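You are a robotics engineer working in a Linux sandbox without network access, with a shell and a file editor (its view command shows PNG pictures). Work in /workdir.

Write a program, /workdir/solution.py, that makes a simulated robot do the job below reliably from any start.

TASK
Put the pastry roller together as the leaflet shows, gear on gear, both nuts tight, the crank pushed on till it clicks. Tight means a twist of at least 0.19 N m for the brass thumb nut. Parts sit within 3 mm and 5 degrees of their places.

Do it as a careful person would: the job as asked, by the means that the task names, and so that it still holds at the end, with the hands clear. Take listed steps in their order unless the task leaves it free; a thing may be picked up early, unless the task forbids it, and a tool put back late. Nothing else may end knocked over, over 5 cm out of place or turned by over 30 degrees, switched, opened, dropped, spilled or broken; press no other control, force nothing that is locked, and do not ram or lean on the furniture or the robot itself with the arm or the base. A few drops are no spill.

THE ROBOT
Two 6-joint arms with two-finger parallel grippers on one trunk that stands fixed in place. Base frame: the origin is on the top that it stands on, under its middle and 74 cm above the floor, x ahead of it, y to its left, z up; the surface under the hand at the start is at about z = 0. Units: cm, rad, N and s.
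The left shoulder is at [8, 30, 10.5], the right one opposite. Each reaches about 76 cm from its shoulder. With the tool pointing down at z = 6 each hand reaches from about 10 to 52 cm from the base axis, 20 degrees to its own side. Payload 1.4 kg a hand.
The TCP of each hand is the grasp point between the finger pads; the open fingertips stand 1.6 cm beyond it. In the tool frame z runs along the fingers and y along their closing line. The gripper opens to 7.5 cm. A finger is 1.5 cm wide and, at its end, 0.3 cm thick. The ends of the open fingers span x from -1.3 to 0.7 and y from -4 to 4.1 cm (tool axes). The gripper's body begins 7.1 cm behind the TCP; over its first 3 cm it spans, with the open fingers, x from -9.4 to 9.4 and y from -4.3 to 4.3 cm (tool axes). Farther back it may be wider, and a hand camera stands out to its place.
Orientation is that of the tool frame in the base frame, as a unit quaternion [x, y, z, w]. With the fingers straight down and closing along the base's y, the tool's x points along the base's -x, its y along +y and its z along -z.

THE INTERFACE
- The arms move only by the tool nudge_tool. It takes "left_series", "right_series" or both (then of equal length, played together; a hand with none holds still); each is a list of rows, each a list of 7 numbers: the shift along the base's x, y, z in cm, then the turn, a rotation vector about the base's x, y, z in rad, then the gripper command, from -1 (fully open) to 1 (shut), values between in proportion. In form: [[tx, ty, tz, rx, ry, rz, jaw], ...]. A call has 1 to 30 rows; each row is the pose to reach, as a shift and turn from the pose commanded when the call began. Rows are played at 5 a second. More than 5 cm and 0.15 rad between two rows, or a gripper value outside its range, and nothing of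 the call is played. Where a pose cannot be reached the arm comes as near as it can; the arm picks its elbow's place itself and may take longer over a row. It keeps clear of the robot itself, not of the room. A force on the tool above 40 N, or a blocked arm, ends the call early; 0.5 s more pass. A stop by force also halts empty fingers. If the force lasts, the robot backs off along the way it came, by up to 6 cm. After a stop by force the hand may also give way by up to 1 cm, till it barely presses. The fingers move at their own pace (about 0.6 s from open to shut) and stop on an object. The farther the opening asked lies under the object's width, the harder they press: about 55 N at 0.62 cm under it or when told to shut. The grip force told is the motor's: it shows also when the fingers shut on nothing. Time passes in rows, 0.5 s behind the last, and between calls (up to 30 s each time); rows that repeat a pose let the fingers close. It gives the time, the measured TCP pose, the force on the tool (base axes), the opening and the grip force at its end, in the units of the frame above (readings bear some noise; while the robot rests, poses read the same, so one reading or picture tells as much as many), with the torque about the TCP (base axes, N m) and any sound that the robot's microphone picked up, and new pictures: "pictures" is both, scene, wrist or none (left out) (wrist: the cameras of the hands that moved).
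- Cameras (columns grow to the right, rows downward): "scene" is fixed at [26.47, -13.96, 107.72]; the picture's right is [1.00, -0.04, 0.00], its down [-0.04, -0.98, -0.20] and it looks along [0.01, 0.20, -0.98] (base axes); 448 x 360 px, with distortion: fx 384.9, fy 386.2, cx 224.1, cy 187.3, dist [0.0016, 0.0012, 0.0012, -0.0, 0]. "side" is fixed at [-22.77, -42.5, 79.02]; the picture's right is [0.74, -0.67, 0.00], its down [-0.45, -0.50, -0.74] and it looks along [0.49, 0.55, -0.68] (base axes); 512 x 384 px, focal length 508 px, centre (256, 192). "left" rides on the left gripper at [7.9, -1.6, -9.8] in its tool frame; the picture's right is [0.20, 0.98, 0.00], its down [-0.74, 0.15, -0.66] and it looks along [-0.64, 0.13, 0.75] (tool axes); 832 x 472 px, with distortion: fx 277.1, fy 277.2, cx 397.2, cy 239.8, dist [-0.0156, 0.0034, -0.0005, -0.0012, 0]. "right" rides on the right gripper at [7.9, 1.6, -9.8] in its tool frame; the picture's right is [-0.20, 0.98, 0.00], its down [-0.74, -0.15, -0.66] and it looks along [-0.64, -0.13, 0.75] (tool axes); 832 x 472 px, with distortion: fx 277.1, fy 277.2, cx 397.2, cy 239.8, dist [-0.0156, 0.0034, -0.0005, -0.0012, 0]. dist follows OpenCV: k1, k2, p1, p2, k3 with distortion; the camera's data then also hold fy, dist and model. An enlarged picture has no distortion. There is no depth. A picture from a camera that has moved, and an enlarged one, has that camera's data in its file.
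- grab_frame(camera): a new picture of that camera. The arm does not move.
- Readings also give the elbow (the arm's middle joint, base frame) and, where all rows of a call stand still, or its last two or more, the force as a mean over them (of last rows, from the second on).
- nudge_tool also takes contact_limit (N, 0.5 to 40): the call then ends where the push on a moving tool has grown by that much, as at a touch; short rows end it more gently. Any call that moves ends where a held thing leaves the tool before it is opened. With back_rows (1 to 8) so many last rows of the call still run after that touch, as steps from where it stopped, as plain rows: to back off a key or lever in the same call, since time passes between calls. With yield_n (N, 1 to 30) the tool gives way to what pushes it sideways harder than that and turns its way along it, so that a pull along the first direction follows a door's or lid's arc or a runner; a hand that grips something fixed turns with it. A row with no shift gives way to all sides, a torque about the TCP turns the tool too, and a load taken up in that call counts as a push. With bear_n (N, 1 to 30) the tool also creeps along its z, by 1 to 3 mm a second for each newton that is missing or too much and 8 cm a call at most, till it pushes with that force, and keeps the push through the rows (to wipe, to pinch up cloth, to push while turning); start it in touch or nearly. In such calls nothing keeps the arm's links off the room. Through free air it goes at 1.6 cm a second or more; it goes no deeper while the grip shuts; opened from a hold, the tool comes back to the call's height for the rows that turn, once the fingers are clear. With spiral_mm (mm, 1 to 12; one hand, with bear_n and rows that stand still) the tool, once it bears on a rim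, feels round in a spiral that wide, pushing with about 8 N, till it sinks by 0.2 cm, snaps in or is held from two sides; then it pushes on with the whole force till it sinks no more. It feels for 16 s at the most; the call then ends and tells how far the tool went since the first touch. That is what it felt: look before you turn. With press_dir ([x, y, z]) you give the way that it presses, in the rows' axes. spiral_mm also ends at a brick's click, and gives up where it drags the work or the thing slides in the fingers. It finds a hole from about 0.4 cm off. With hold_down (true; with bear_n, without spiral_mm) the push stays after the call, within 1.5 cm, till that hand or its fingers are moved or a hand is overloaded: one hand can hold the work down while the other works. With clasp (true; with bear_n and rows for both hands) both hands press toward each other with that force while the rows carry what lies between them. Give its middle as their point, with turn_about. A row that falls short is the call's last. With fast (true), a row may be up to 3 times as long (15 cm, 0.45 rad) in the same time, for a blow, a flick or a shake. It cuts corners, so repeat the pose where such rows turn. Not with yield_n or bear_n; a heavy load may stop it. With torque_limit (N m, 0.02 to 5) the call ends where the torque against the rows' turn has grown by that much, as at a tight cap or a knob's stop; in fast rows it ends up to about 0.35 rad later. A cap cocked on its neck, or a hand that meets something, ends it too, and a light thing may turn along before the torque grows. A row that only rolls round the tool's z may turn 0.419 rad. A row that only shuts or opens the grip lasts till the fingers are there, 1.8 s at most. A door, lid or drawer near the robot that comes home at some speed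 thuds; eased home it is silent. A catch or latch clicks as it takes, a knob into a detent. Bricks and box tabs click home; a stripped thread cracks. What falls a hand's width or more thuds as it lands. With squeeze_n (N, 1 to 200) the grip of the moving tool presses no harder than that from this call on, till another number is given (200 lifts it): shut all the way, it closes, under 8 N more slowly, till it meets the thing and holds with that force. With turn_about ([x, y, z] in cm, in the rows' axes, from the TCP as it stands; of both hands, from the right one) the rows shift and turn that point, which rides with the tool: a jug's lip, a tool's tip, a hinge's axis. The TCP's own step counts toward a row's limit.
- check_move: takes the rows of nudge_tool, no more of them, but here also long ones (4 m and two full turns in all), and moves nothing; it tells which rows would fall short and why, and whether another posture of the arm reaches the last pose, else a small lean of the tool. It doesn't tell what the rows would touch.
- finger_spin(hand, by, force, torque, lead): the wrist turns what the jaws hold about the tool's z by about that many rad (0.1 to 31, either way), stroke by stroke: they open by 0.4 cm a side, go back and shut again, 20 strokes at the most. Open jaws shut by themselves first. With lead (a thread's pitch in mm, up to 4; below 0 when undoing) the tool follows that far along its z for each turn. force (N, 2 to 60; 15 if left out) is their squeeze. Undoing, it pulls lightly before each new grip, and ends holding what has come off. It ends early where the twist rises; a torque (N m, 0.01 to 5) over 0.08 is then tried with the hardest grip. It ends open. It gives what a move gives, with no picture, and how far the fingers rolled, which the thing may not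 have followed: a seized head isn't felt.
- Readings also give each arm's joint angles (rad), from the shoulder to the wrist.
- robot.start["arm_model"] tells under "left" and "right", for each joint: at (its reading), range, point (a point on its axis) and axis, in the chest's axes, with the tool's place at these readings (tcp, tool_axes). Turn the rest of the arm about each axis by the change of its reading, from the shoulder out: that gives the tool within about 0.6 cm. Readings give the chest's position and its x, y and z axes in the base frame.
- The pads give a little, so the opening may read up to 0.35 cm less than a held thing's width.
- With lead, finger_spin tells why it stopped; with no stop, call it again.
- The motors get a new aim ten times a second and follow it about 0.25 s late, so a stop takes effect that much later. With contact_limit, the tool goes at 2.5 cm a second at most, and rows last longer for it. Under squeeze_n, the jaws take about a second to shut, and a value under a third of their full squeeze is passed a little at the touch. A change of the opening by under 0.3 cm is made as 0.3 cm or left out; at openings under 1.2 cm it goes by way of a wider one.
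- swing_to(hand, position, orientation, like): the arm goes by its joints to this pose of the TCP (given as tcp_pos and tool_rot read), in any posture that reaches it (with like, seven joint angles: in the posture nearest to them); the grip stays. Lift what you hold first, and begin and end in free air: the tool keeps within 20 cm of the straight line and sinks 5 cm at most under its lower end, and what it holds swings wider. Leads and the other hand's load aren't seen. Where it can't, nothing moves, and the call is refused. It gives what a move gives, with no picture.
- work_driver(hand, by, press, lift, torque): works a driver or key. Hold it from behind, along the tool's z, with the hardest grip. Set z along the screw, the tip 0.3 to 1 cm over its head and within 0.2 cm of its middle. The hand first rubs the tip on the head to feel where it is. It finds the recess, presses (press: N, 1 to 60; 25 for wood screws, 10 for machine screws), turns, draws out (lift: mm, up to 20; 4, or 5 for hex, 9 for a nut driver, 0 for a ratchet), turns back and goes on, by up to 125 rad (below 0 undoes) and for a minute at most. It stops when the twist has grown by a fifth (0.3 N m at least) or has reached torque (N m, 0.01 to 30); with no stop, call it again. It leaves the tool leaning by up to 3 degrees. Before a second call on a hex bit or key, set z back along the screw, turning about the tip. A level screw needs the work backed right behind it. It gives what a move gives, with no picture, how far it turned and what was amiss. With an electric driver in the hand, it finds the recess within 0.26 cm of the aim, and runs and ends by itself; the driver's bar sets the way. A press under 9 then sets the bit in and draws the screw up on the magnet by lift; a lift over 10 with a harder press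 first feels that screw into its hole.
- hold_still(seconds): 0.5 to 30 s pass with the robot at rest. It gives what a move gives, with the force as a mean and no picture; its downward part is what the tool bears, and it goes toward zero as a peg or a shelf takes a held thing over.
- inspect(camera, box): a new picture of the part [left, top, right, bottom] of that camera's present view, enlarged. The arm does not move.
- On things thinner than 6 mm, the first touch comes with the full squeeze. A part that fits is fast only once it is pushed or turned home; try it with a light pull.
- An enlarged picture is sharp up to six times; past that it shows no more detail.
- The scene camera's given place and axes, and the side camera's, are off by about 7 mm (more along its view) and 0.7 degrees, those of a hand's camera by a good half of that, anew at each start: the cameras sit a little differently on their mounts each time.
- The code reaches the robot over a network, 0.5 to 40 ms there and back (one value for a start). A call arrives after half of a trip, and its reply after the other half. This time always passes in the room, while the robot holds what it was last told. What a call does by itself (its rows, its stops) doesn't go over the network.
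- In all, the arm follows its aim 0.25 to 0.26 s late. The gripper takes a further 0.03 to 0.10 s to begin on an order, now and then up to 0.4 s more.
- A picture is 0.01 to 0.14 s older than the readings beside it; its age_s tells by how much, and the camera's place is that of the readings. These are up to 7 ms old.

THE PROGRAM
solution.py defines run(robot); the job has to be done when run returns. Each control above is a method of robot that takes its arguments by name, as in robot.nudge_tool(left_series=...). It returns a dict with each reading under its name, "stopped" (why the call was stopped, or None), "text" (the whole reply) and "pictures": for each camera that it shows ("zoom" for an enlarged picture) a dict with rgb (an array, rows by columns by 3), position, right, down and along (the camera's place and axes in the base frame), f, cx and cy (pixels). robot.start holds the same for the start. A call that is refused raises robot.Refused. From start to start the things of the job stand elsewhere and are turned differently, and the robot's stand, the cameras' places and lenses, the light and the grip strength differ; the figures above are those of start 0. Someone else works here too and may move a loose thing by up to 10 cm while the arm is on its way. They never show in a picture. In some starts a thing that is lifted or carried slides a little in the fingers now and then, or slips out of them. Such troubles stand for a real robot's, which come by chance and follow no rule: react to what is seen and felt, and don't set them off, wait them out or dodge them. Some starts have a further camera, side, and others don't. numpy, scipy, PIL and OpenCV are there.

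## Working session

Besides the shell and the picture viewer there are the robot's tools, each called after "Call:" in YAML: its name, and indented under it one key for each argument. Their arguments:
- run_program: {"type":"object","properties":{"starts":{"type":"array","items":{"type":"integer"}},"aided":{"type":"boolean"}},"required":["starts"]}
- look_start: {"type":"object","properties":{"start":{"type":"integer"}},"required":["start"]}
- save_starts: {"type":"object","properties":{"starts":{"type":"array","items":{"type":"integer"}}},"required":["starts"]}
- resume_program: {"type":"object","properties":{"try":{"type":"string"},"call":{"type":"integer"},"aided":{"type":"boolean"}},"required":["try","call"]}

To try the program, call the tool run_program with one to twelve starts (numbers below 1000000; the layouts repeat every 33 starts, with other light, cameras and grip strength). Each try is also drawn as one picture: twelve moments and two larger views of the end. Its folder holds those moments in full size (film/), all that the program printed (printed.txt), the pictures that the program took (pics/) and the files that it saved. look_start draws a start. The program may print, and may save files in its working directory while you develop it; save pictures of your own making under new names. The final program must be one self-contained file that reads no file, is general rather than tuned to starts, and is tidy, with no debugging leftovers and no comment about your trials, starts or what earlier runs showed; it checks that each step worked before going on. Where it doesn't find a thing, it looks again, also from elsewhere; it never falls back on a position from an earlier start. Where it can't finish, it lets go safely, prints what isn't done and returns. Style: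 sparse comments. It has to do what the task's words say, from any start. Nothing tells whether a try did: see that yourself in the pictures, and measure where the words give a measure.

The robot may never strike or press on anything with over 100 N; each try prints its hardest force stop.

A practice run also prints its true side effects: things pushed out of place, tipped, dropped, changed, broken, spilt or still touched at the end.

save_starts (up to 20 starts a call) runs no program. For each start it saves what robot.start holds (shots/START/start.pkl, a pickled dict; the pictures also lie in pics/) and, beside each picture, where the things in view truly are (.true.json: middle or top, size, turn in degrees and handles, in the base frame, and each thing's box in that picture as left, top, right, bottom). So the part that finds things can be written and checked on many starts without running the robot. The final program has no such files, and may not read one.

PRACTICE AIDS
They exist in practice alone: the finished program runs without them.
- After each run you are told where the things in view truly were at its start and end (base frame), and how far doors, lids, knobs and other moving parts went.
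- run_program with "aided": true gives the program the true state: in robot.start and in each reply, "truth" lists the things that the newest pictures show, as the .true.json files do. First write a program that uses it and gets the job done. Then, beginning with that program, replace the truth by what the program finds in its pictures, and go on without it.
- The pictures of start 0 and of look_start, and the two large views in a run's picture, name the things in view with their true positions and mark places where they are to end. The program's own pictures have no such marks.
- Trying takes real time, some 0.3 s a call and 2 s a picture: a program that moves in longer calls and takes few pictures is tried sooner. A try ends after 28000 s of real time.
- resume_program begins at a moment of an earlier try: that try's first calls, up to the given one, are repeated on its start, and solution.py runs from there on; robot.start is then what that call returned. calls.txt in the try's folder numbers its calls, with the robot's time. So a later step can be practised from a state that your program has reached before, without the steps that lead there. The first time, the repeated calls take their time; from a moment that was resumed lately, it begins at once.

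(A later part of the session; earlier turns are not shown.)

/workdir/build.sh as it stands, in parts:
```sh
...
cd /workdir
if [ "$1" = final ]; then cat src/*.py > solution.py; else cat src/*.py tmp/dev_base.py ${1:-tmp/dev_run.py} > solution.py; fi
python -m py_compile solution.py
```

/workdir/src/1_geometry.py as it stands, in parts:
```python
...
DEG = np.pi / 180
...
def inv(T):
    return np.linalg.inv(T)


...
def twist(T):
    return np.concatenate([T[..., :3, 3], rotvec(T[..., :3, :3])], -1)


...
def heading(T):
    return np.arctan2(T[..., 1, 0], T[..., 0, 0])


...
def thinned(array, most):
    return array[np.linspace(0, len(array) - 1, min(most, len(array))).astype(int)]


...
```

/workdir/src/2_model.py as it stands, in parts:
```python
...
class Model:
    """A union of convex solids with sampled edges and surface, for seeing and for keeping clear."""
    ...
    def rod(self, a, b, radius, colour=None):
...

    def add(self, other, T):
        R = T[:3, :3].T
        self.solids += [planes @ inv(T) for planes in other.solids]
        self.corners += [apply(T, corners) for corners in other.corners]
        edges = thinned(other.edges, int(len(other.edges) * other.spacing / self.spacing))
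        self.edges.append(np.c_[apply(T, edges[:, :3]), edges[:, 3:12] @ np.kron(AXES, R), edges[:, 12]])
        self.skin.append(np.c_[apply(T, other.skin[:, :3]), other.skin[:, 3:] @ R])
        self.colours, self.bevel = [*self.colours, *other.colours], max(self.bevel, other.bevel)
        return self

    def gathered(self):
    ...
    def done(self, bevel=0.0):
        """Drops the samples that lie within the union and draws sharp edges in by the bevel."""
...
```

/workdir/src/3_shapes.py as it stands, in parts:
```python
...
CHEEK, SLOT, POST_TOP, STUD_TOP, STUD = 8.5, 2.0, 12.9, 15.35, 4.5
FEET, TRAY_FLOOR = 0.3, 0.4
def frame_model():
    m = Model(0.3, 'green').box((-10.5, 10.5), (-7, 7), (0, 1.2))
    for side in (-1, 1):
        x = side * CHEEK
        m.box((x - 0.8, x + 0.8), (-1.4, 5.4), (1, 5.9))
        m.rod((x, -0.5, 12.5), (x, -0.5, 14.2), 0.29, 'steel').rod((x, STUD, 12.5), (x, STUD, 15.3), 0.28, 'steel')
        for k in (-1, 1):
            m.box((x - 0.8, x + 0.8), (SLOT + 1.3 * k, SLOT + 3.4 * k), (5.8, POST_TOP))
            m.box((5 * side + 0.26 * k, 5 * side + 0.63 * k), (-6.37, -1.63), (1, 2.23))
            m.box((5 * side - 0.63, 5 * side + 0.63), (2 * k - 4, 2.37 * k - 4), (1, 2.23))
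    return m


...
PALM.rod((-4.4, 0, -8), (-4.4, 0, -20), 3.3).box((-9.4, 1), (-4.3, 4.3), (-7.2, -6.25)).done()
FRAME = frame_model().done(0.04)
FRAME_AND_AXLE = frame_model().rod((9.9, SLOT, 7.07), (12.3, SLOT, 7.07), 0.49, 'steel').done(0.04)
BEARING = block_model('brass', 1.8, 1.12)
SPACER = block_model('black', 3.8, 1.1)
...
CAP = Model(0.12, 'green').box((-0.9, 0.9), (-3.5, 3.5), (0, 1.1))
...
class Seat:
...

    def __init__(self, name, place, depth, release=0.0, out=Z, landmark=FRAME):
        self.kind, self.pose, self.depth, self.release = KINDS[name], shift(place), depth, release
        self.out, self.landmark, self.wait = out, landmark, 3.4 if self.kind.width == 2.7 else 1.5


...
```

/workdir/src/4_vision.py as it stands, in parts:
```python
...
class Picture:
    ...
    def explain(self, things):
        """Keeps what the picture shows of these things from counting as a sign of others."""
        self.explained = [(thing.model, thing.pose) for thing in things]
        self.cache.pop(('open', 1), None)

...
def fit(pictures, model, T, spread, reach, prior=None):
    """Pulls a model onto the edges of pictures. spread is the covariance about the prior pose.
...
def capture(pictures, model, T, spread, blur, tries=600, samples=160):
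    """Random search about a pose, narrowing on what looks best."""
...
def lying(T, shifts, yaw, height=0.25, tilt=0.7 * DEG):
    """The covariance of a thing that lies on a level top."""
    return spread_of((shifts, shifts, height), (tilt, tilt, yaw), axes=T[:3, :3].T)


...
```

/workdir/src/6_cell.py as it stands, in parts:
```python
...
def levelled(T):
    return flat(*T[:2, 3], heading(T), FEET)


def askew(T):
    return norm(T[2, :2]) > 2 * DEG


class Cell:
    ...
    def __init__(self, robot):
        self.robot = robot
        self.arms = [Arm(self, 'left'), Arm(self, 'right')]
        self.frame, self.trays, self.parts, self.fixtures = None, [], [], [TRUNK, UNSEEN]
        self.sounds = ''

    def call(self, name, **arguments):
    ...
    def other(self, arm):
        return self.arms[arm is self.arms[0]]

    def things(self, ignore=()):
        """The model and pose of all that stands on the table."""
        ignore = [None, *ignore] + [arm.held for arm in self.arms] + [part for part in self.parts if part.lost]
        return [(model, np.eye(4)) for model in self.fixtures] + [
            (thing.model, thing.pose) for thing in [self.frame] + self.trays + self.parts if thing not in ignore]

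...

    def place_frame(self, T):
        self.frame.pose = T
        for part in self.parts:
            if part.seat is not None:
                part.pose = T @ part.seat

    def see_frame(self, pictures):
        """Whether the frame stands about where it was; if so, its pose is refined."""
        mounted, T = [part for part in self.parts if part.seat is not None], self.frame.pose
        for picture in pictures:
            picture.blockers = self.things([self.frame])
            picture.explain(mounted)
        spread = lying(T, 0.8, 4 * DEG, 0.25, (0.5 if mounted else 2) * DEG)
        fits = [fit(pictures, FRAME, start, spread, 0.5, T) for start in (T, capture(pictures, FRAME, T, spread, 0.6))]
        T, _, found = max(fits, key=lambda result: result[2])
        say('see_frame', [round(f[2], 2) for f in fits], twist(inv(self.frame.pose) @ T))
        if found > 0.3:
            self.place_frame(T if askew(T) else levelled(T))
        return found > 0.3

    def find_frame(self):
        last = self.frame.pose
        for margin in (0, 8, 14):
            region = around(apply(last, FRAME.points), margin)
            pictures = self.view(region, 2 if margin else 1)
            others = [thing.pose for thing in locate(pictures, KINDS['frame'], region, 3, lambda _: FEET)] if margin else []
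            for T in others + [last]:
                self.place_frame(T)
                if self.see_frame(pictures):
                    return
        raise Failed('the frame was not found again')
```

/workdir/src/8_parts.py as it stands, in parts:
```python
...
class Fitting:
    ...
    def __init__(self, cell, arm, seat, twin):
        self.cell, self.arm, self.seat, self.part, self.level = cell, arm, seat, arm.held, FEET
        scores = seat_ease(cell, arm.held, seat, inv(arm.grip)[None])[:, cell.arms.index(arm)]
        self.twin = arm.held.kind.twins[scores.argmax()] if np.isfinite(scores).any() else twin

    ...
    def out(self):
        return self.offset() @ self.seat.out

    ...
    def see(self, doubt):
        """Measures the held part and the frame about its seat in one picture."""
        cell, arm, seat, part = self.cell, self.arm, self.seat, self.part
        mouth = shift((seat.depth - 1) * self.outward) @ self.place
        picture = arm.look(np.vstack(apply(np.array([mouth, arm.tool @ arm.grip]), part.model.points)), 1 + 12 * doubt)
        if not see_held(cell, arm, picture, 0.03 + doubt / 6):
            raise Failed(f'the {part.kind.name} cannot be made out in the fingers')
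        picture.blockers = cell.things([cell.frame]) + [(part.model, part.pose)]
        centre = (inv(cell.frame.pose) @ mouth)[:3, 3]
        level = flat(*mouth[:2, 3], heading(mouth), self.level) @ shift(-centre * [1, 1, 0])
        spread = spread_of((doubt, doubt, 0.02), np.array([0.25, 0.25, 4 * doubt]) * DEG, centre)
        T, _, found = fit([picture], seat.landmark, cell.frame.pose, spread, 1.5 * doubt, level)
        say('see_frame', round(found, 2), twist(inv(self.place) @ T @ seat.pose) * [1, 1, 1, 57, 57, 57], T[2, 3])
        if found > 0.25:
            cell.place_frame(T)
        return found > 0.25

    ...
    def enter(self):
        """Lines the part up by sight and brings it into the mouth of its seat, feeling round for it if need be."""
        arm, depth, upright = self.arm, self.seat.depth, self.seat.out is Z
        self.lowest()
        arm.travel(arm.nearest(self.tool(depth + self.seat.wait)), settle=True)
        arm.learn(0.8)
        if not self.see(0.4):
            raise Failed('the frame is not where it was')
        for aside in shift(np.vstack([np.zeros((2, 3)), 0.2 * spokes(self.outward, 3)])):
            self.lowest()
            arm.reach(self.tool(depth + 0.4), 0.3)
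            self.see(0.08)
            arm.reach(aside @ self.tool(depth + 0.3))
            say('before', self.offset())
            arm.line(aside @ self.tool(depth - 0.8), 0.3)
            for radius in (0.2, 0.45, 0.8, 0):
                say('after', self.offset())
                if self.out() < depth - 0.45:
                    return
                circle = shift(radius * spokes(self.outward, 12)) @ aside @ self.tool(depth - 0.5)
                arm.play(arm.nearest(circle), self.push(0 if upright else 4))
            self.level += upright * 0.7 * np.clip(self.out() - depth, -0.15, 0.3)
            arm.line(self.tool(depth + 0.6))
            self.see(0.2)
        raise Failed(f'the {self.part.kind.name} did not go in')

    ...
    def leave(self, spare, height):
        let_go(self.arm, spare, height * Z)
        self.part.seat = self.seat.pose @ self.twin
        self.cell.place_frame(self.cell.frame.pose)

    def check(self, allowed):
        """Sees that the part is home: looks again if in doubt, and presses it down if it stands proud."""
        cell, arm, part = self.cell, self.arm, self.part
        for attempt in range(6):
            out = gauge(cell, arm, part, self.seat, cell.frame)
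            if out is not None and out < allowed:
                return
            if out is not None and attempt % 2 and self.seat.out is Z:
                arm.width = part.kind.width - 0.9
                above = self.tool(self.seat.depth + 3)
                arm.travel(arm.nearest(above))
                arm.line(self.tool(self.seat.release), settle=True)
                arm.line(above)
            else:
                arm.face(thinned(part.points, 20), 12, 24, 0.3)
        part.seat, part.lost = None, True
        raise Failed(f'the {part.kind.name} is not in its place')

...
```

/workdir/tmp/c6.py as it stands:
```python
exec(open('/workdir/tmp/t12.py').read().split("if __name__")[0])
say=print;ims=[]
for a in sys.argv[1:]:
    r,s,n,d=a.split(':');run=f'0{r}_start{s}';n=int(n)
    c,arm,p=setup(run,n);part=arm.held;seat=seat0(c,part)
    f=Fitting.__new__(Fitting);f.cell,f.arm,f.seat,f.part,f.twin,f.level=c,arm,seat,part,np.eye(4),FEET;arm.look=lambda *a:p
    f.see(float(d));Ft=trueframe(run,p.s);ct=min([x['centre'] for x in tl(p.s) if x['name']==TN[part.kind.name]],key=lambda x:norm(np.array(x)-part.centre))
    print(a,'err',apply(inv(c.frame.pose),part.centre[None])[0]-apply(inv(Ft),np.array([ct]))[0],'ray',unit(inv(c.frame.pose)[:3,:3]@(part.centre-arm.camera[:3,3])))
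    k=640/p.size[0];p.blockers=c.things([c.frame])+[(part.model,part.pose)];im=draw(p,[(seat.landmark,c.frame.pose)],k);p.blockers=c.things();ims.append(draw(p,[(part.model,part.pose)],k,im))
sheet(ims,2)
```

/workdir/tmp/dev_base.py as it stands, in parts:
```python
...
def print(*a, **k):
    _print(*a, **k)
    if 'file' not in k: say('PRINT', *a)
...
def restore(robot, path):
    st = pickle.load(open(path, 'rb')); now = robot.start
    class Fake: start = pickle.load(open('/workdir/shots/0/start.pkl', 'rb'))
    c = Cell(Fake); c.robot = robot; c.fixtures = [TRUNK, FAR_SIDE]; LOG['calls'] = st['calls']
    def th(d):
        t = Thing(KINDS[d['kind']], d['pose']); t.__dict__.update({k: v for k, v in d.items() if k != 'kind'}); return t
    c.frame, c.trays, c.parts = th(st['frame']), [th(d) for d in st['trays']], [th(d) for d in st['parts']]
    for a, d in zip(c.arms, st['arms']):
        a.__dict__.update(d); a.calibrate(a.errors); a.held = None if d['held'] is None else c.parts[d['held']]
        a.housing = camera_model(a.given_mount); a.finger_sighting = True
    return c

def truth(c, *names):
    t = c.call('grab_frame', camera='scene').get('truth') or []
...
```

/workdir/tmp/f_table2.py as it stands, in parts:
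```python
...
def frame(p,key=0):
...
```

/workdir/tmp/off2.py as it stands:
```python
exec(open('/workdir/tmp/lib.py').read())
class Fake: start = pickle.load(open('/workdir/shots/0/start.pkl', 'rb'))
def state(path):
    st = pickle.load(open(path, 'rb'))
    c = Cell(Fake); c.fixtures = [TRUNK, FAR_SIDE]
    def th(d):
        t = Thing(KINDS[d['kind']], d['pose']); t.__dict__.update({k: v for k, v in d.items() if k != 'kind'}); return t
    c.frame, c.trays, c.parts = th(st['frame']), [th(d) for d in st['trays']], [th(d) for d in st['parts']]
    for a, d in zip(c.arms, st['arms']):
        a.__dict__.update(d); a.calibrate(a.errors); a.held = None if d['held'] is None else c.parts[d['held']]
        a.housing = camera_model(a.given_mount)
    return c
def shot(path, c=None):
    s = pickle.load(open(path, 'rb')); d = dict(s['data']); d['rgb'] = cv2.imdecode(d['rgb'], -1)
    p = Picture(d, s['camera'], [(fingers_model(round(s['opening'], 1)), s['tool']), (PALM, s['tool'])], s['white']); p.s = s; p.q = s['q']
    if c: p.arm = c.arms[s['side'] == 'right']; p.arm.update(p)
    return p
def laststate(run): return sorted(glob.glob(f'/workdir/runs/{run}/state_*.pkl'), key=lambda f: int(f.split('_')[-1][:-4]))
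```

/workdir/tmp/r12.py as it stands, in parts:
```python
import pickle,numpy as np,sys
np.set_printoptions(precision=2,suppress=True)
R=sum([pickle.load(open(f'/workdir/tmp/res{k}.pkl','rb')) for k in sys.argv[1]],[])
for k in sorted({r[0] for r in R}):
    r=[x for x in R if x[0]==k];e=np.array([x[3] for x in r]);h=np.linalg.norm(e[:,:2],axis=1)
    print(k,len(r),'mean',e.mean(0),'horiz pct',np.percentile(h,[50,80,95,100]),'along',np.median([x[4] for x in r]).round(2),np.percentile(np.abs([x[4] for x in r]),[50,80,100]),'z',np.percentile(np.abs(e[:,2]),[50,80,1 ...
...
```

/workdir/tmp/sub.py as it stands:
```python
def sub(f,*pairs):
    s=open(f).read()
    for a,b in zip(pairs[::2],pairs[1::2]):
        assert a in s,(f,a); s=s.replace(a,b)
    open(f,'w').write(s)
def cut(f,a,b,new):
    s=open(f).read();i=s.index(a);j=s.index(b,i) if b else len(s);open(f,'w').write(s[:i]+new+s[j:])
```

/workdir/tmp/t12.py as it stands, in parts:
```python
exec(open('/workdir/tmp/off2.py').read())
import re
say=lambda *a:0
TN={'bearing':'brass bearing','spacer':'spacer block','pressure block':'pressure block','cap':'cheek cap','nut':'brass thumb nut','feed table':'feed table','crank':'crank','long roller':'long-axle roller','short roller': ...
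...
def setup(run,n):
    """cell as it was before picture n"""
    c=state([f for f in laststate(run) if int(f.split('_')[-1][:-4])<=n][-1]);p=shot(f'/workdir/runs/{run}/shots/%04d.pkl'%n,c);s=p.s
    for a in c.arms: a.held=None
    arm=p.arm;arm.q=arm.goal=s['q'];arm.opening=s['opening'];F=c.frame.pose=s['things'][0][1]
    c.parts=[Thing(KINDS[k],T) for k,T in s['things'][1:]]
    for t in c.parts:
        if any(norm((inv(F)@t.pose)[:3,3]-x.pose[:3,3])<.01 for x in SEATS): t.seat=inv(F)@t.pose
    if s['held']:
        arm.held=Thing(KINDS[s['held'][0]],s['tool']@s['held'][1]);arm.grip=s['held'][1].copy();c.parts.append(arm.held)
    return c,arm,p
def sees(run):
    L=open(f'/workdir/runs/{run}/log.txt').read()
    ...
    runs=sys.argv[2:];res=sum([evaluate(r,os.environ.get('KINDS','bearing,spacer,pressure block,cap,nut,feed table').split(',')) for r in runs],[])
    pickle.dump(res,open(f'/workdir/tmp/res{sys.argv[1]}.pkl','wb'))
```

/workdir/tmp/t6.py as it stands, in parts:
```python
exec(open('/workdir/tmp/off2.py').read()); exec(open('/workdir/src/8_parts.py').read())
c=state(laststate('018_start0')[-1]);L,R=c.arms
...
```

View /workdir/tmp/a.png

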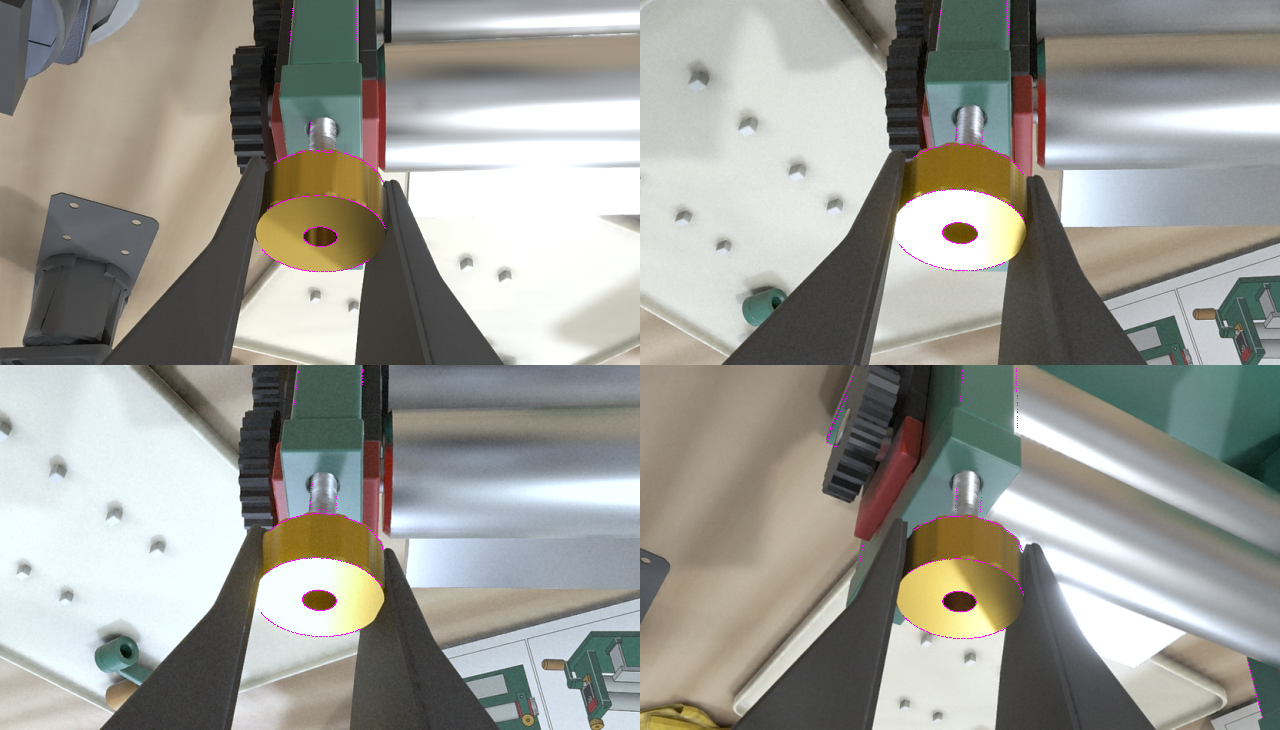

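```bash
cd /workdir && export OMP_NUM_THREADS=1; cat > tmp/ed.py <<'EOF'
exec(open('/workdir/tmp/sub.py').read())
sub('src/3_shapes.py',"""(1, 2.23))
    return m
""","""(1, 2.23))
    return m.done(0.04)
""","""FRAME = frame_model().done(0.04)
FRAME_AND_AXLE = frame_model().rod((9.9, SLOT, 7.07), (12.3, SLOT, 7.07), 0.49, 'steel').done(0.04)
""","""FRAME = frame_model()
""","out=Z, landmark=FRAME):","out=Z):","self.out, self.landmark, self.wait = out, landmark, 3.4","self.out, self.wait = out, 3.4")
cut('src/6_cell.py',"    def place_frame(","    def find_frame(",'''    def place_frame(self, T):
        self.frame.pose = T
        for part in self.mounted:
            part.pose = T @ part.seat

    def join(self, part, seat):
        """Notes where in the frame a part sits; None if it is loose."""
        part.seat, self.assembly = seat, Model(0.2).add(FRAME, np.eye(4))
        self.mounted = [part for part in self.parts if part.seat is not None]
        for part in self.mounted:
            self.assembly.add(part.model, part.seat)
        self.assembly.gathered()
        self.place_frame(self.frame.pose)

    def fit_frame(self, pictures, prior, spread, reach, blockers=()):
        """The frame's pose by all that is mounted, and the share of edges found."""
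        for picture in pictures:
            picture.blockers = self.things([self.frame, *self.mounted]) + [(part.model, part.pose) for part in blockers]
            picture.explain(blockers)
        starts = [self.frame.pose] + ([capture(pictures, self.assembly, prior, spread, reach, 300, 600)] if reach > 0.2 else [])
        fits = [fit(pictures, self.assembly, start, spread, reach, prior)[::2] for start in starts]
        say('see_frame', [round(f[1], 2) for f in fits], twist(inv(self.frame.pose) @ max(fits, key=lambda result: result[1])[0]) * [1, 1, 1, 57, 57, 57])
        return max(fits, key=lambda result: result[1])

    def see_frame(self, pictures):
        """Whether the frame stands about where it was; if so, its pose is refined."""
        spread = lying(self.frame.pose, 0.8, 4 * DEG, 0.25, (0.5 if self.mounted else 2) * DEG)
        T, found = self.fit_frame(pictures, self.frame.pose, spread, 0.55)
        if found > 0.3:
            self.place_frame(T if askew(T) else levelled(T))
        return found > 0.3

''')
sub('src/6_cell.py',"        self.sounds = ''\n","        self.mounted, self.assembly, self.sounds = [], FRAME, ''\n")
cut('src/8_parts.py',"        picture.blockers = cell.things([cell.frame]) + [(part.model, part.pose)]\n","        centre = (inv(cell.frame.pose) @ mouth)","")
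cut('src/8_parts.py',"        T, _, found = fit([picture], seat.landmark","        if found > 0.25:\n            cell.place_frame(T)","        T, found = cell.fit_frame([picture], level, spread, 1.5 * doubt, [part])\n")
sub('src/8_parts.py',"""        self.part.seat = self.seat.pose @ self.twin
        self.cell.place_frame(self.cell.frame.pose)
""","""        self.cell.join(self.part, self.seat.pose @ self.twin)
""","        part.seat, part.lost = None, True\n","        cell.join(part, None)\n        part.lost = True\n",
"heading(mouth), self.level)","heading(mouth), FEET)","self.part, self.level = cell, arm, seat, arm.held, FEET","self.part = cell, arm, seat, arm.held",
"            self.level += upright * 0.7 * np.clip(self.out() - depth, -0.15, 0.3)\n","")
sub('tmp/off2.py',"    return c\n","    c.join(c.parts[0],c.parts[0].seat)\n    return c\n")
sub('tmp/dev_base.py',"a.finger_sighting = True\n    return c\n","a.finger_sighting = True\n    c.join(c.parts[0], c.parts[0].seat)\n    return c\n")
sub('tmp/t12.py',"    return c,arm,p\n","    c.join(c.parts[0],c.parts[0].seat)\n    return c,arm,p\n")
EOF
python tmp/ed.py; python tmp/c6.py 30:47:433:.2 30:33:556:.2 30:6:355:.2 30:42:554:.4
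(KINDS=cap,nut python tmp/t12.py C 030_start1 030_start6 030_start12 030_start37 &  KINDS=cap,nut python tmp/t12.py D 030_start42 030_start47 030_start33 029_start1 029_start5; wait) 2>&1 | tail -5; python tmp/r12.py CD 1
```

```text
  File "<string>", line 2, in <module>
  File "/workdir/src/3_shapes.py", line 219, in <module>
    Seat('crank', (10.7, SLOT, 7.07), 1.6, out=X, landmark=FRAME_AND_AXLE)]
                                                           ^^^^^^^^^^^^^^
NameError: name 'FRAME_AND_AXLE' is not definedTraceback (most recent call last):
  File "/workdir/tmp/c6.py", line 1, in <module>
    exec(open('/workdir/tmp/t12.py').read().split("if __name__")[0])
    ~~~~^^^^^^^^^^^^^^^^^^^^^^^^^^^^^^^^^^^^^^^^^^^^^^^^^^^^^^^^^^^^
  File "<string>", line 1, in <module>
  File "<string>", line 1, in <module>
  File "<string>", line 2, in <module>
  File "/workdir/src/3_shapes.py", line 219, in <module>
    Seat('crank', (10.7, SLOT, 7.07), 1.6, out=X, landmark=FRAME_AND_AXLE)]
                                                           ^^^^^^^^^^^^^^
NameError: name 'FRAME_AND_AXLE' is not defined
Traceback (most recent call last):
  File "/workdir/tmp/r12.py", line 3, in <module>
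    R=sum([pickle.load(open(f'/workdir/tmp/res{k}.pkl','rb')) for k in sys.argv[1]],[])
                       ~~~~^^^^^^^^^^^^^^^^^^^^^^^^^^^^^^^^^
FileNotFoundError: [Errno 2] No such file or directory: '/workdir/tmp/resC.pkl'
```

View /workdir/tmp/a.png

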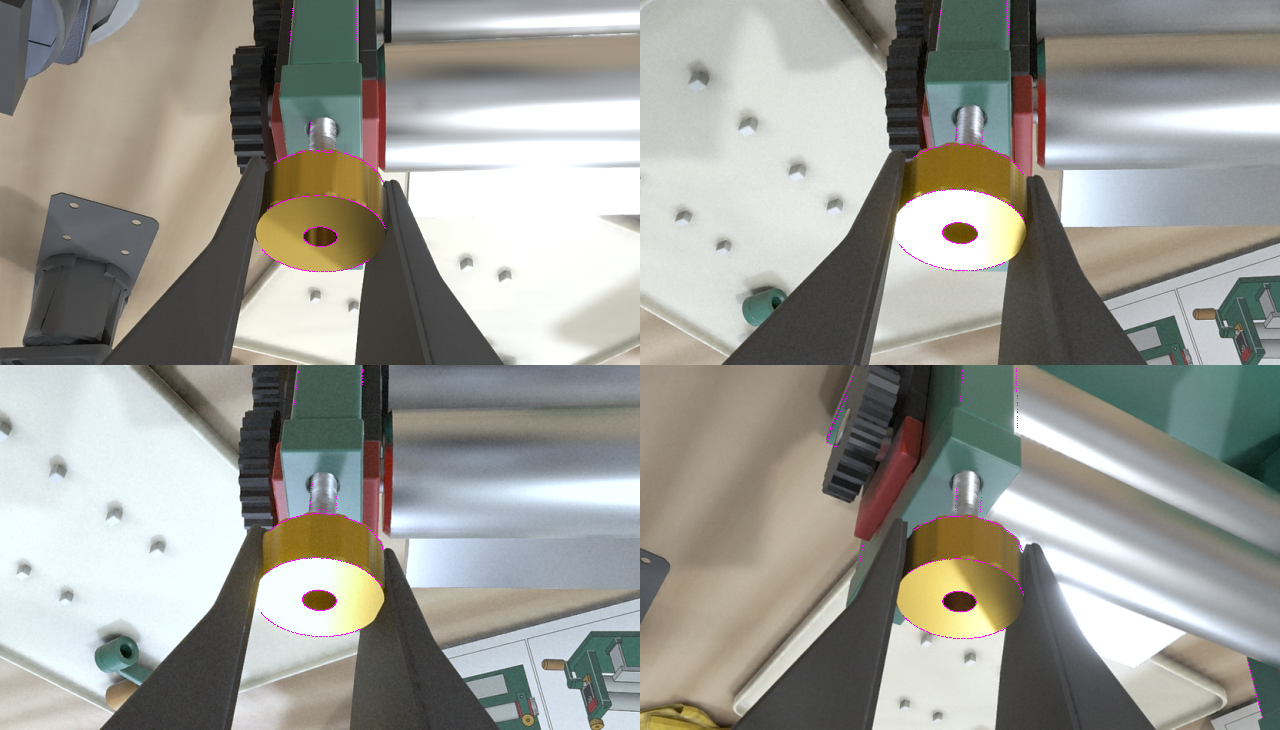

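```bash
cd /workdir && export OMP_NUM_THREADS=1; sed -i 's/, landmark=FRAME_AND_AXLE//' src/3_shapes.py; sed -i 's/p.blockers=c.things(\[c.frame\])+/p.blockers=/; s/seat.landmark/c.assembly/' tmp/c6.py; time python tmp/c6.py 30:47:433:.2 30:33:556:.2 30:6:355:.2 30:42:554:.4 &&
(KINDS=cap,nut python tmp/t12.py C 030_start1 030_start6 030_start12 030_start37 &  KINDS=cap,nut python tmp/t12.py D 030_start42 030_start47 030_start33 029_start1 029_start5; wait) 2>&1 | tail -5; python tmp/r12.py CD 1
```

```text
see_held 0.06333333333333332 0.71 [-0.004 -0.005  0.001  0.036 -0.051  0.001] 91
see_frame [np.float64(0.22), np.float64(0.34)] [-0.056 -0.187 -0.012  0.18   0.057  0.067]
30:47:433:.2 err [-0.033 -0.116  0.009] ray [-0.053 -0.786 -0.616]
see_held 0.06333333333333332 0.83 [ 0.002 -0.004 -0.017  0.199  0.139 -0.   ] 100
see_frame [np.float64(0.36), np.float64(0.25)] [ 0.062 -0.109  0.04  -0.343 -0.094 -0.347]
30:33:556:.2 err [-0.077 -0.181 -0.013] ray [-0.087 -0.755 -0.65 ]
see_held 0.06333333333333332 0.79 [-0.024  0.022  0.01   0.15   0.232  0.01 ] 97
see_frame [np.float64(0.41), np.float64(0.41)] [ 0.016 -0.029  0.013  0.276 -0.279  0.2  ]
30:6:355:.2 err [-0.003  0.024 -0.117] ray [-0.064 -0.77  -0.635]
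see_held 0.09666666666666666 0.74 [ 0.036  0.019 -0.022  0.153 -0.442  0.002] 96
see_frame [np.float64(0.2), np.float64(0.26)] [-0.04  -0.619  0.078 -0.181  0.405 -0.779]
30:42:554:.4 err [ 0.17  -0.611 -0.11 ] ray [ 0.112 -0.756 -0.645]
cap 20 mean [0.   0.03 0.01] horiz pct [0.1  0.15 0.21 0.22] along 0.01 [0.05 0.12 0.25] z [0.03 0.05 0.12]
    []
nut 73 mean [ 0.05 -0.04 -0.05] horiz pct [0.12 0.16 0.2  0.28] along 0.11 [0.12 0.15 0.22] z [0.07 0.1  0.14]
    [('33', 589, [-0.18, -0.21, -0.06])]
real	0m7.059s
user	0m6.535s
sys	0m0.499s
```

View /workdir/tmp/a.png

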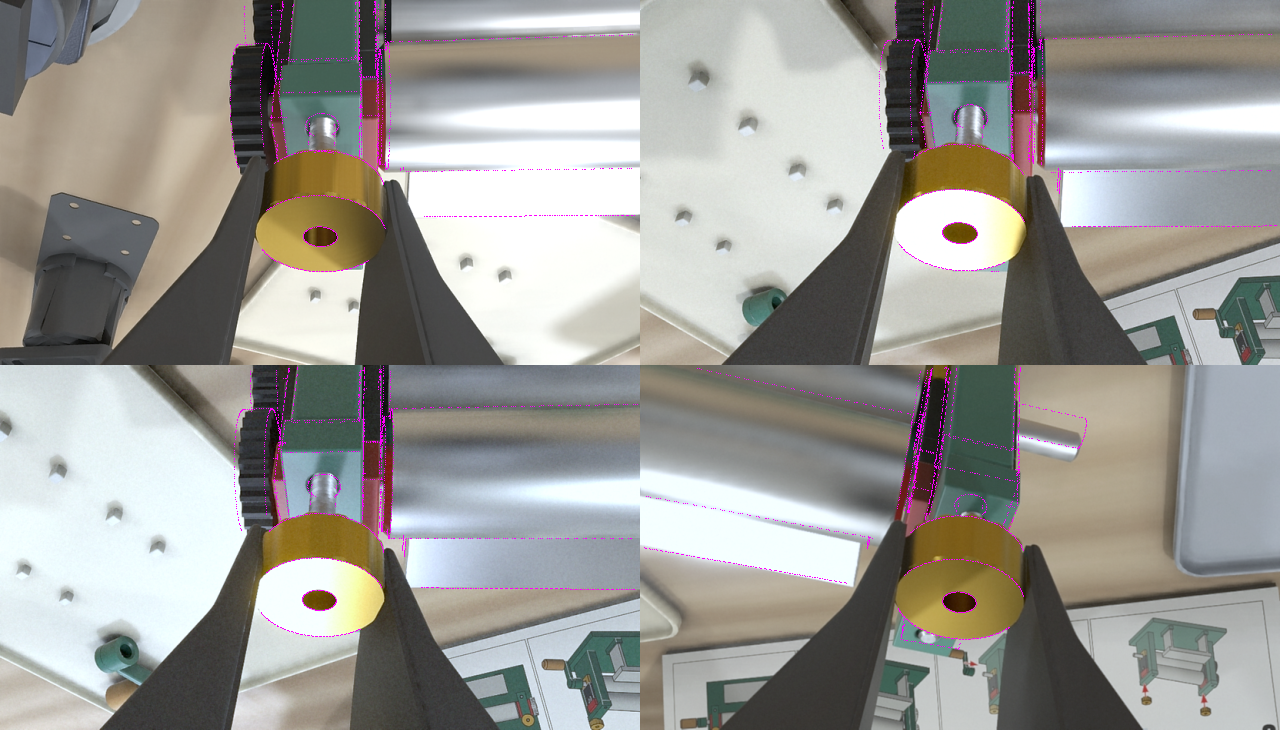

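```bash
cd /workdir && export OMP_NUM_THREADS=1; cat > tmp/ed.py <<'EOF'
exec(open('/workdir/tmp/sub.py').read())
sub('src/2_model.py','''    def add(self, other, T):
        R = T[:3, :3].T
''','''    def add(self, other, T, play=False):
        """Adds another model; of one with play along x, only those edges that run along x."""
        R = T[:3, :3].T
''',"""        edges = thinned(other.edges, int(len(other.edges) * other.spacing / self.spacing))
""","""        edges = other.edges[np.abs(other.edges[:, 3]) > 0.999] if play else other.edges
        edges = thinned(edges, int(len(edges) * other.spacing / self.spacing / (1 + 1.5 * play)))
""")
sub('src/6_cell.py',"self.assembly.add(part.model, part.seat)","self.assembly.add(part.model, part.seat, part.model is not CAP)")
EOF
python tmp/ed.py; sed -i 's/^say=lambda \*a:0/FOUND=[]\ndef say(*a):\n    if a[0]=="see_frame": FOUND.append(max(a[1]))/; s/    pickle.dump(res,/    print("found",np.percentile(FOUND,[0,2,10,50]));pickle.dump(res,/' tmp/t12.py; python tmp/c6.py 30:47:433:.2 30:33:556:.2 30:42:554:.4 30:42:554:.9 &&
(KINDS=cap,nut python tmp/t12.py C 030_start1 030_start6 030_start12 030_start37 &  KINDS=cap,nut python tmp/t12.py D 030_start42 030_start47 030_start33 029_start1 029_start5; wait) 2>&1 | tail -5; python tmp/r12.py CD 1
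```

```text
see_held 0.06333333333333332 0.71 [-0.004 -0.005  0.001  0.036 -0.051  0.001] 91
see_frame [np.float64(0.32), np.float64(0.49)] [ 0.204 -0.069  0.077  0.385 -0.566  1.215]
30:47:433:.2 err [-0.018 -0.002 -0.003] ray [-0.076 -0.787 -0.613]
see_held 0.06333333333333332 0.83 [ 0.002 -0.004 -0.017  0.199  0.139 -0.   ] 100
see_frame [np.float64(0.46), np.float64(0.46)] [ 0.118 -0.086  0.065 -0.347 -0.271 -0.181]
30:33:556:.2 err [-0.067 -0.181 -0.011] ray [-0.091 -0.755 -0.65 ]
see_held 0.09666666666666666 0.74 [ 0.036  0.019 -0.022  0.153 -0.442  0.002] 96
see_frame [np.float64(0.25), np.float64(0.44)] [-0.201 -0.539  0.09   0.252  0.6   -3.884]
30:42:554:.4 err [-0.013 -0.107 -0.132] ray [ 0.156 -0.754 -0.639]
see_held 0.18 0.74 [ 0.04   0.022 -0.026  0.168 -0.474  0.003] 96
see_frame [np.float64(0.24), np.float64(0.43)] [-0.202 -0.539  0.089  0.251  0.603 -3.898]
30:42:554:.9 err [-0.013 -0.109 -0.134] ray [ 0.156 -0.754 -0.638]
found [0.39  0.41  0.433 0.49 ]
found [0.34 0.36 0.37 0.42]
cap 20 mean [0.   0.04 0.01] horiz pct [0.09 0.14 0.18 0.24] along 0.01 [0.04 0.11 0.26] z [0.03 0.05 0.11]
    []
nut 73 mean [ 0.05 -0.03 -0.05] horiz pct [0.12 0.17 0.19 0.22] along 0.11 [0.12 0.15 0.23] z [0.07 0.1  0.13]
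    []
```

```bash
cd /workdir && export OMP_NUM_THREADS=1; cat >> tmp/r12.py <<'EOF'
    if k in('nut','cap','feed table'): print('    per run along',{s:float(np.median([x[4] for x in r if x[1]==s]).round(2)) for s in sorted({x[1] for x in r})})
EOF
python tmp/r12.py CD | grep per; (KINDS="feed table,bearing,spacer,pressure block" python tmp/t12.py E 030_start1 030_start6 030_start12 030_start37 &  KINDS="feed table,bearing,spacer,pressure block" python tmp/t12.py F 030_start42 030_start47 030_start33 030_start54 030_start63; wait) 2>&1 | tail -5; python tmp/r12.py EF 1
```

```text
    per run along {'12': -0.18, '33': -0.08, '37': -0.08, '42': 0.06, '47': 0.06, 't1': 0.02, 't5': 0.03, 't6': -0.03}
    per run along {'12': -0.08, '33': 0.16, '37': -0.09, '42': 0.08, '47': 0.02, 't1': 0.12, 't5': -0.05, 't6': 0.08}
found [0.39  0.391 0.42  0.5  ]
found [0.31  0.375 0.4   0.475]
bearing 18 mean [0.02 0.08 0.07] horiz pct [0.1  0.15 0.19 0.26] along -0.09 [0.09 0.16 0.29] z [0.07 0.11 0.19]
    [('63', 132, [-0.03, 0.26, 0.14])]
feed table 13 mean [0.01 0.05 0.  ] horiz pct [0.09 0.13 0.18 0.22] along 0.0 [0.04 0.15 0.19] z [0.05 0.08 0.15]
    []
    per run along {'12': 0.04, '33': 0.04, '37': 0.06, '42': -0.15, '47': -0.02, '54': 0.02, '63': 0.19, 't1': -0.01, 't6': -0.01}
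pressure block 18 mean [-0.01  0.08  0.07] horiz pct [0.12 0.16 0.21 0.25] along -0.1 [0.1  0.17 0.29] z [0.06 0.12 0.16]
    []
spacer 18 mean [0.02 0.04 0.04] horiz pct [0.1  0.13 0.17 0.19] along -0.06 [0.07 0.12 0.15] z [0.05 0.09 0.14]
    []
```

```bash
cd /workdir && grep -l "stuck" runs/030_*/log.txt runs/029_*/log.txt; for f in $(grep -l "stuck" runs/030_*/log.txt runs/029_*/log.txt); do echo $f; grep -v learn $f | grep -B11 -A1 "stuck" | sed 's/array(//g; s/np.float64//g; s/^\[\([0-9]*\) [0-9]*s [0-9]*\]/\1/; s/  */ /g' | cut -c1-420 | grep -v lowest | head -30; done; grep -h -A14 "FETCH long\|FETCH short" runs/030_*/log.txt >/dev/null; python - <<'EOF'
import glob,re
for f in sorted(glob.glob('/workdir/runs/030_*/log.txt')):
    for blk in open(f).read().split('FETCH ')[1:]:
        if 'roller' in blk[:14]:
            m=re.findall(r'seated \S+ \[(.*?)\]',blk);g=re.findall(r'gauge .*? \[(.*?)\]',blk)
            if m: print(f.split('/')[-2],blk[:5],' | '.join(dict.fromkeys(' '.join(x.split()) for x in m)),'G',' '.join(g[0].split()) if g else '')
EOF
```

```text
runs/030_start33/log.txt
runs/030_start57/log.txt
runs/029_start5/log.txt
runs/030_start33/log.txt
318 see_held 0.09666666666666666 0.72 [-0.01 0.02 0.01 -0.03 -0. 0.1 ] 153
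318 see_frame 0.46 [-0.06 -0.04 -0. -0.65 -0.14 1.45] 0.3182732677759788
320 see_held 0.043333333333333335 0.75 [ 0. 0. 0. -0. -0.06 0.02] 158
320 see_frame 0.49 [-0.11 0.08 -0.01 0.8 0.68 0.35] 0.2821309940925222
323 before [-0.04 0.01 6.62]
324 after [-0. -0.04 5.6 ]
325 seated 0.0 [ 0.02 -0.03 0.69] [0.5, -1.0, 6.0]
326 seated 0.0 [ 0.05 -0.07 0.71] [-1.3, 0.6, 1.4]
327 seated 0.0 [ 0. -0.03 0.65] [-1.3, 0.8, 5.0]
329 PRINT Mishap: the long roller stuck on its way in.
330 ALL ler frame [30.6, 10.4, 7.8] y56 t0; s bearing [33.8, 18.6, 7.1] y-124 t0; s bearing [24.3, 4.5, 7.1] y-122 t0; cer block [24.0, 37.0, 2.3] y-90 t0; cer block [30.8, 37.0, 2.3] y-90 t0; ure block [24.0, 30.6, 1.1] y-90 t0; ure block [30.8, 30.6, 1.1] y-90 t0; le roller [30.2, -18.1, 2.3] y172 t90; le roller [28.6, 11.3, 14.6] y-8 t86; eed table [34.0, 8.2, 5.3] y-124 t0; cheek cap [41.5, 43.6, 1.0] y-90 t0; ch
runs/030_start57/log.txt
296 see_held 0.043333333333333335 0.49 [-0.01 -0.03 0.01 -0.05 0.03 -0.76] 107
296 see_held 0.5 0.49 [-0.01 -0.05 0.01 -0.04 -0.03 -0.68] 107
296 see_frame 0.45 [ 0.01 0.07 0. 0.19 -0.28 0.2 ] 0.2889212681585939
297 before [-0.04 -0.01 5.52]
298 after [-0.07 0.05 4.67]
299 seated 0.0 [-0.09 -0.14 4.04] [-19.4, 10.6, 28.3]
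300 seated 0.0 [-0. -0.28 4.31] [-19.5, 9.5, 24.7]
301 seated 0.0 [-0.1 -0.17 4.04] [-20.1, 11.2, 27.4]
302 note 13 0.7 ["left hand out of reach, approached as far as the arm can: row 1 (row 1: the arm would meet the robot's body; short by 0.4 cm and 0.017 rad)"] {}
303 PRINT Mishap: the spacer stuck on its way in.
304 ALL ler frame [27.5, 9.6, 7.8] y61 t0; s bearing [29.9, 18.0, 7.1] y-119 t0; s bearing [21.6, 3.1, 7.1] y-119 t0; cer block [30.0, 17.9, 14.6] y61 t34; cer block [21.6, 3.1, 9.9] y-119 t0; ure block [24.0, 30.6, 1.1] y-90 t0; ure block [30.8, 30.6, 1.1] y-90 t0; le roller [30.9, -19.0, 2.3] y174 t90; le roller [25.5, 10.0, 7.4] y-29 t90; eed table [30.9, 7.7, 5.3] y61 t0; cheek cap [41.5, 43.6, 1.0] y-90 t0; chee
runs/029_start5/log.txt
150 see_frame 0.54 [-0.07 -0.17 -0. 0.02 0.18 -0.09]
152 before [ 0.03 -0.02 7.24]
153 after [-0.01 -0.08 6.48]
154 note 11 1.3 ["right hand out of reach, approached as far as the arm can: row 4 (row 4: the arm would meet the robot's body; short by 0.5 cm and 0.0 rad)"] {}
154 seated 0.5555555555555556 [-0.06 0.14 5.57] [-0.9, -1.2, 5.4]
155 note 13 1.0 ["right hand out of reach, approached as far as the arm can: row 2 (row 2: the arm would meet the robot's body; short by 0.5 cm and 0.017 rad)"] {}
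155 seated 0.5555555555555556 [-0.1 0.13 5.56] [-3.7, -2.5, 4.0]
156 note 13 0.7 ["right hand out of reach, approached as far as the arm can: row 1 (row 1: the arm would meet the robot's body; short by 3.2 cm and 0.122 rad)"] {}
156 seated 0.5555555555555556 [-0.1 0.13 5.56] [-2.9, -2.7, 4.0]
157 note 14 0.8 ["right hand out of reach, approached as far as the arm can: row 1 (row 1: the arm would meet the robot's body; short by 3.1 cm and 0.122 rad)"] {}
158 PRINT Mishap: the bearing stuck on its way in.
159 ALL ler frame [26.5, -23.2, 7.8] y-55 t0; s bearing [23.1, -15.1, 14.4] y-54 t31; s bearing [30.6, 14.1, 1.3] y-92 t0; cer block [23.5, 8.0, 2.3] y-92 t0; cer block [30.3, 7.7, 2.3] y-92 t0; ure block [23.2, 1.6, 1.1] y-92 t0; ure block [30.0, 1.4, 1.1] y-92 t0; le roller [31.4, -52.0, 2.3] y-176 t90; le roller [24.4, -51.3, 2.3] y-176 t90; eed table [23.2, -25.6, 5.3] y-55 t0; cheek cap [41.3, 13.9, 1.0] y-92 t0
030_start1 long  -0.06 0.1 -0.16 G -0.04 -0.02 -0.21 0. -1.15 0.53
030_start1 short -0.01 0.15 0. G 0.04 0.12 -0.01 -0. -0.12 -0.2
030_start12 long  0.04 -0.07 -0.04 G -0.09 0.06 -0.02 -0. -0.22 0.15
030_start12 short 0.03 -0.09 0.03 G -0.07 -0.04 -0.04 0. -0.12 -0.14
030_start33 long  0.02 -0.03 0.69 | 0.05 -0.07 0.71 | 0. -0.03 0.65 G 
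030_start33 long  -0.13 0.03 0.01 G -0.06 0.04 -0.03 -0. -0.22 -0.2
030_start33 short 0.03 0.08 0.02 G 0.06 0.09 0.07 0. 0.13 0.
030_start37 long  0.02 -0.1 0.04 G 0.05 -0.04 0.08 0. 0.28 0.12
030_start37 short 0.02 -0.08 0.01 G 0.01 -0.08 0.03 -0. 0.06 -0.02
030_start42 long  0.11 0.09 0.06 G 0.02 0.08 0.05 0. -0.19 0.06
030_start42 short 0.15 0.01 0.08 G -0.09 0.11 0.17 0. 0.77 -0.51
030_start47 long  0.02 0.07 0.08 G 0.06 -0.01 0.07 -0. -0.15 -0.43
030_start47 short 0. 0.07 -0. G 0.09 0.02 -0.12 0. -0.32 0.13
030_start54 long  -0.04 -0.08 0.05 G 0.03 -0.08 -0.02 0. 0.01 0.13
030_start54 short -0.05 -0.05 -0.05 G 0.02 0.01 -0.14 0. -0.26 -0.39
030_start57 long  -0.11 -0.02 0.08 G -0.06 -0.07 -0.06 -0. 0.06 -0.16
030_start57 short 0.17 0.08 0.02 G 0.17 -0.08 0.03 -0. -0.1 0.06
030_start6 long  -0.02 -0.01 -0.05 G 0.03 -0.02 -0.11 0. -0.62 0.16
030_start6 short -0.03 -0.06 -0.03 G -0.01 -0.01 -0.08 -0. -0.25 0.07
030_start63 long  -0.06 -0.05 0.12 G 0.07 -0.15 -0.09 -0. -0.82 0.41
030_start63 short -0.13 -0.03 0.06 G -0.05 -0.06 0.06 0. -0.22 -0.14
```

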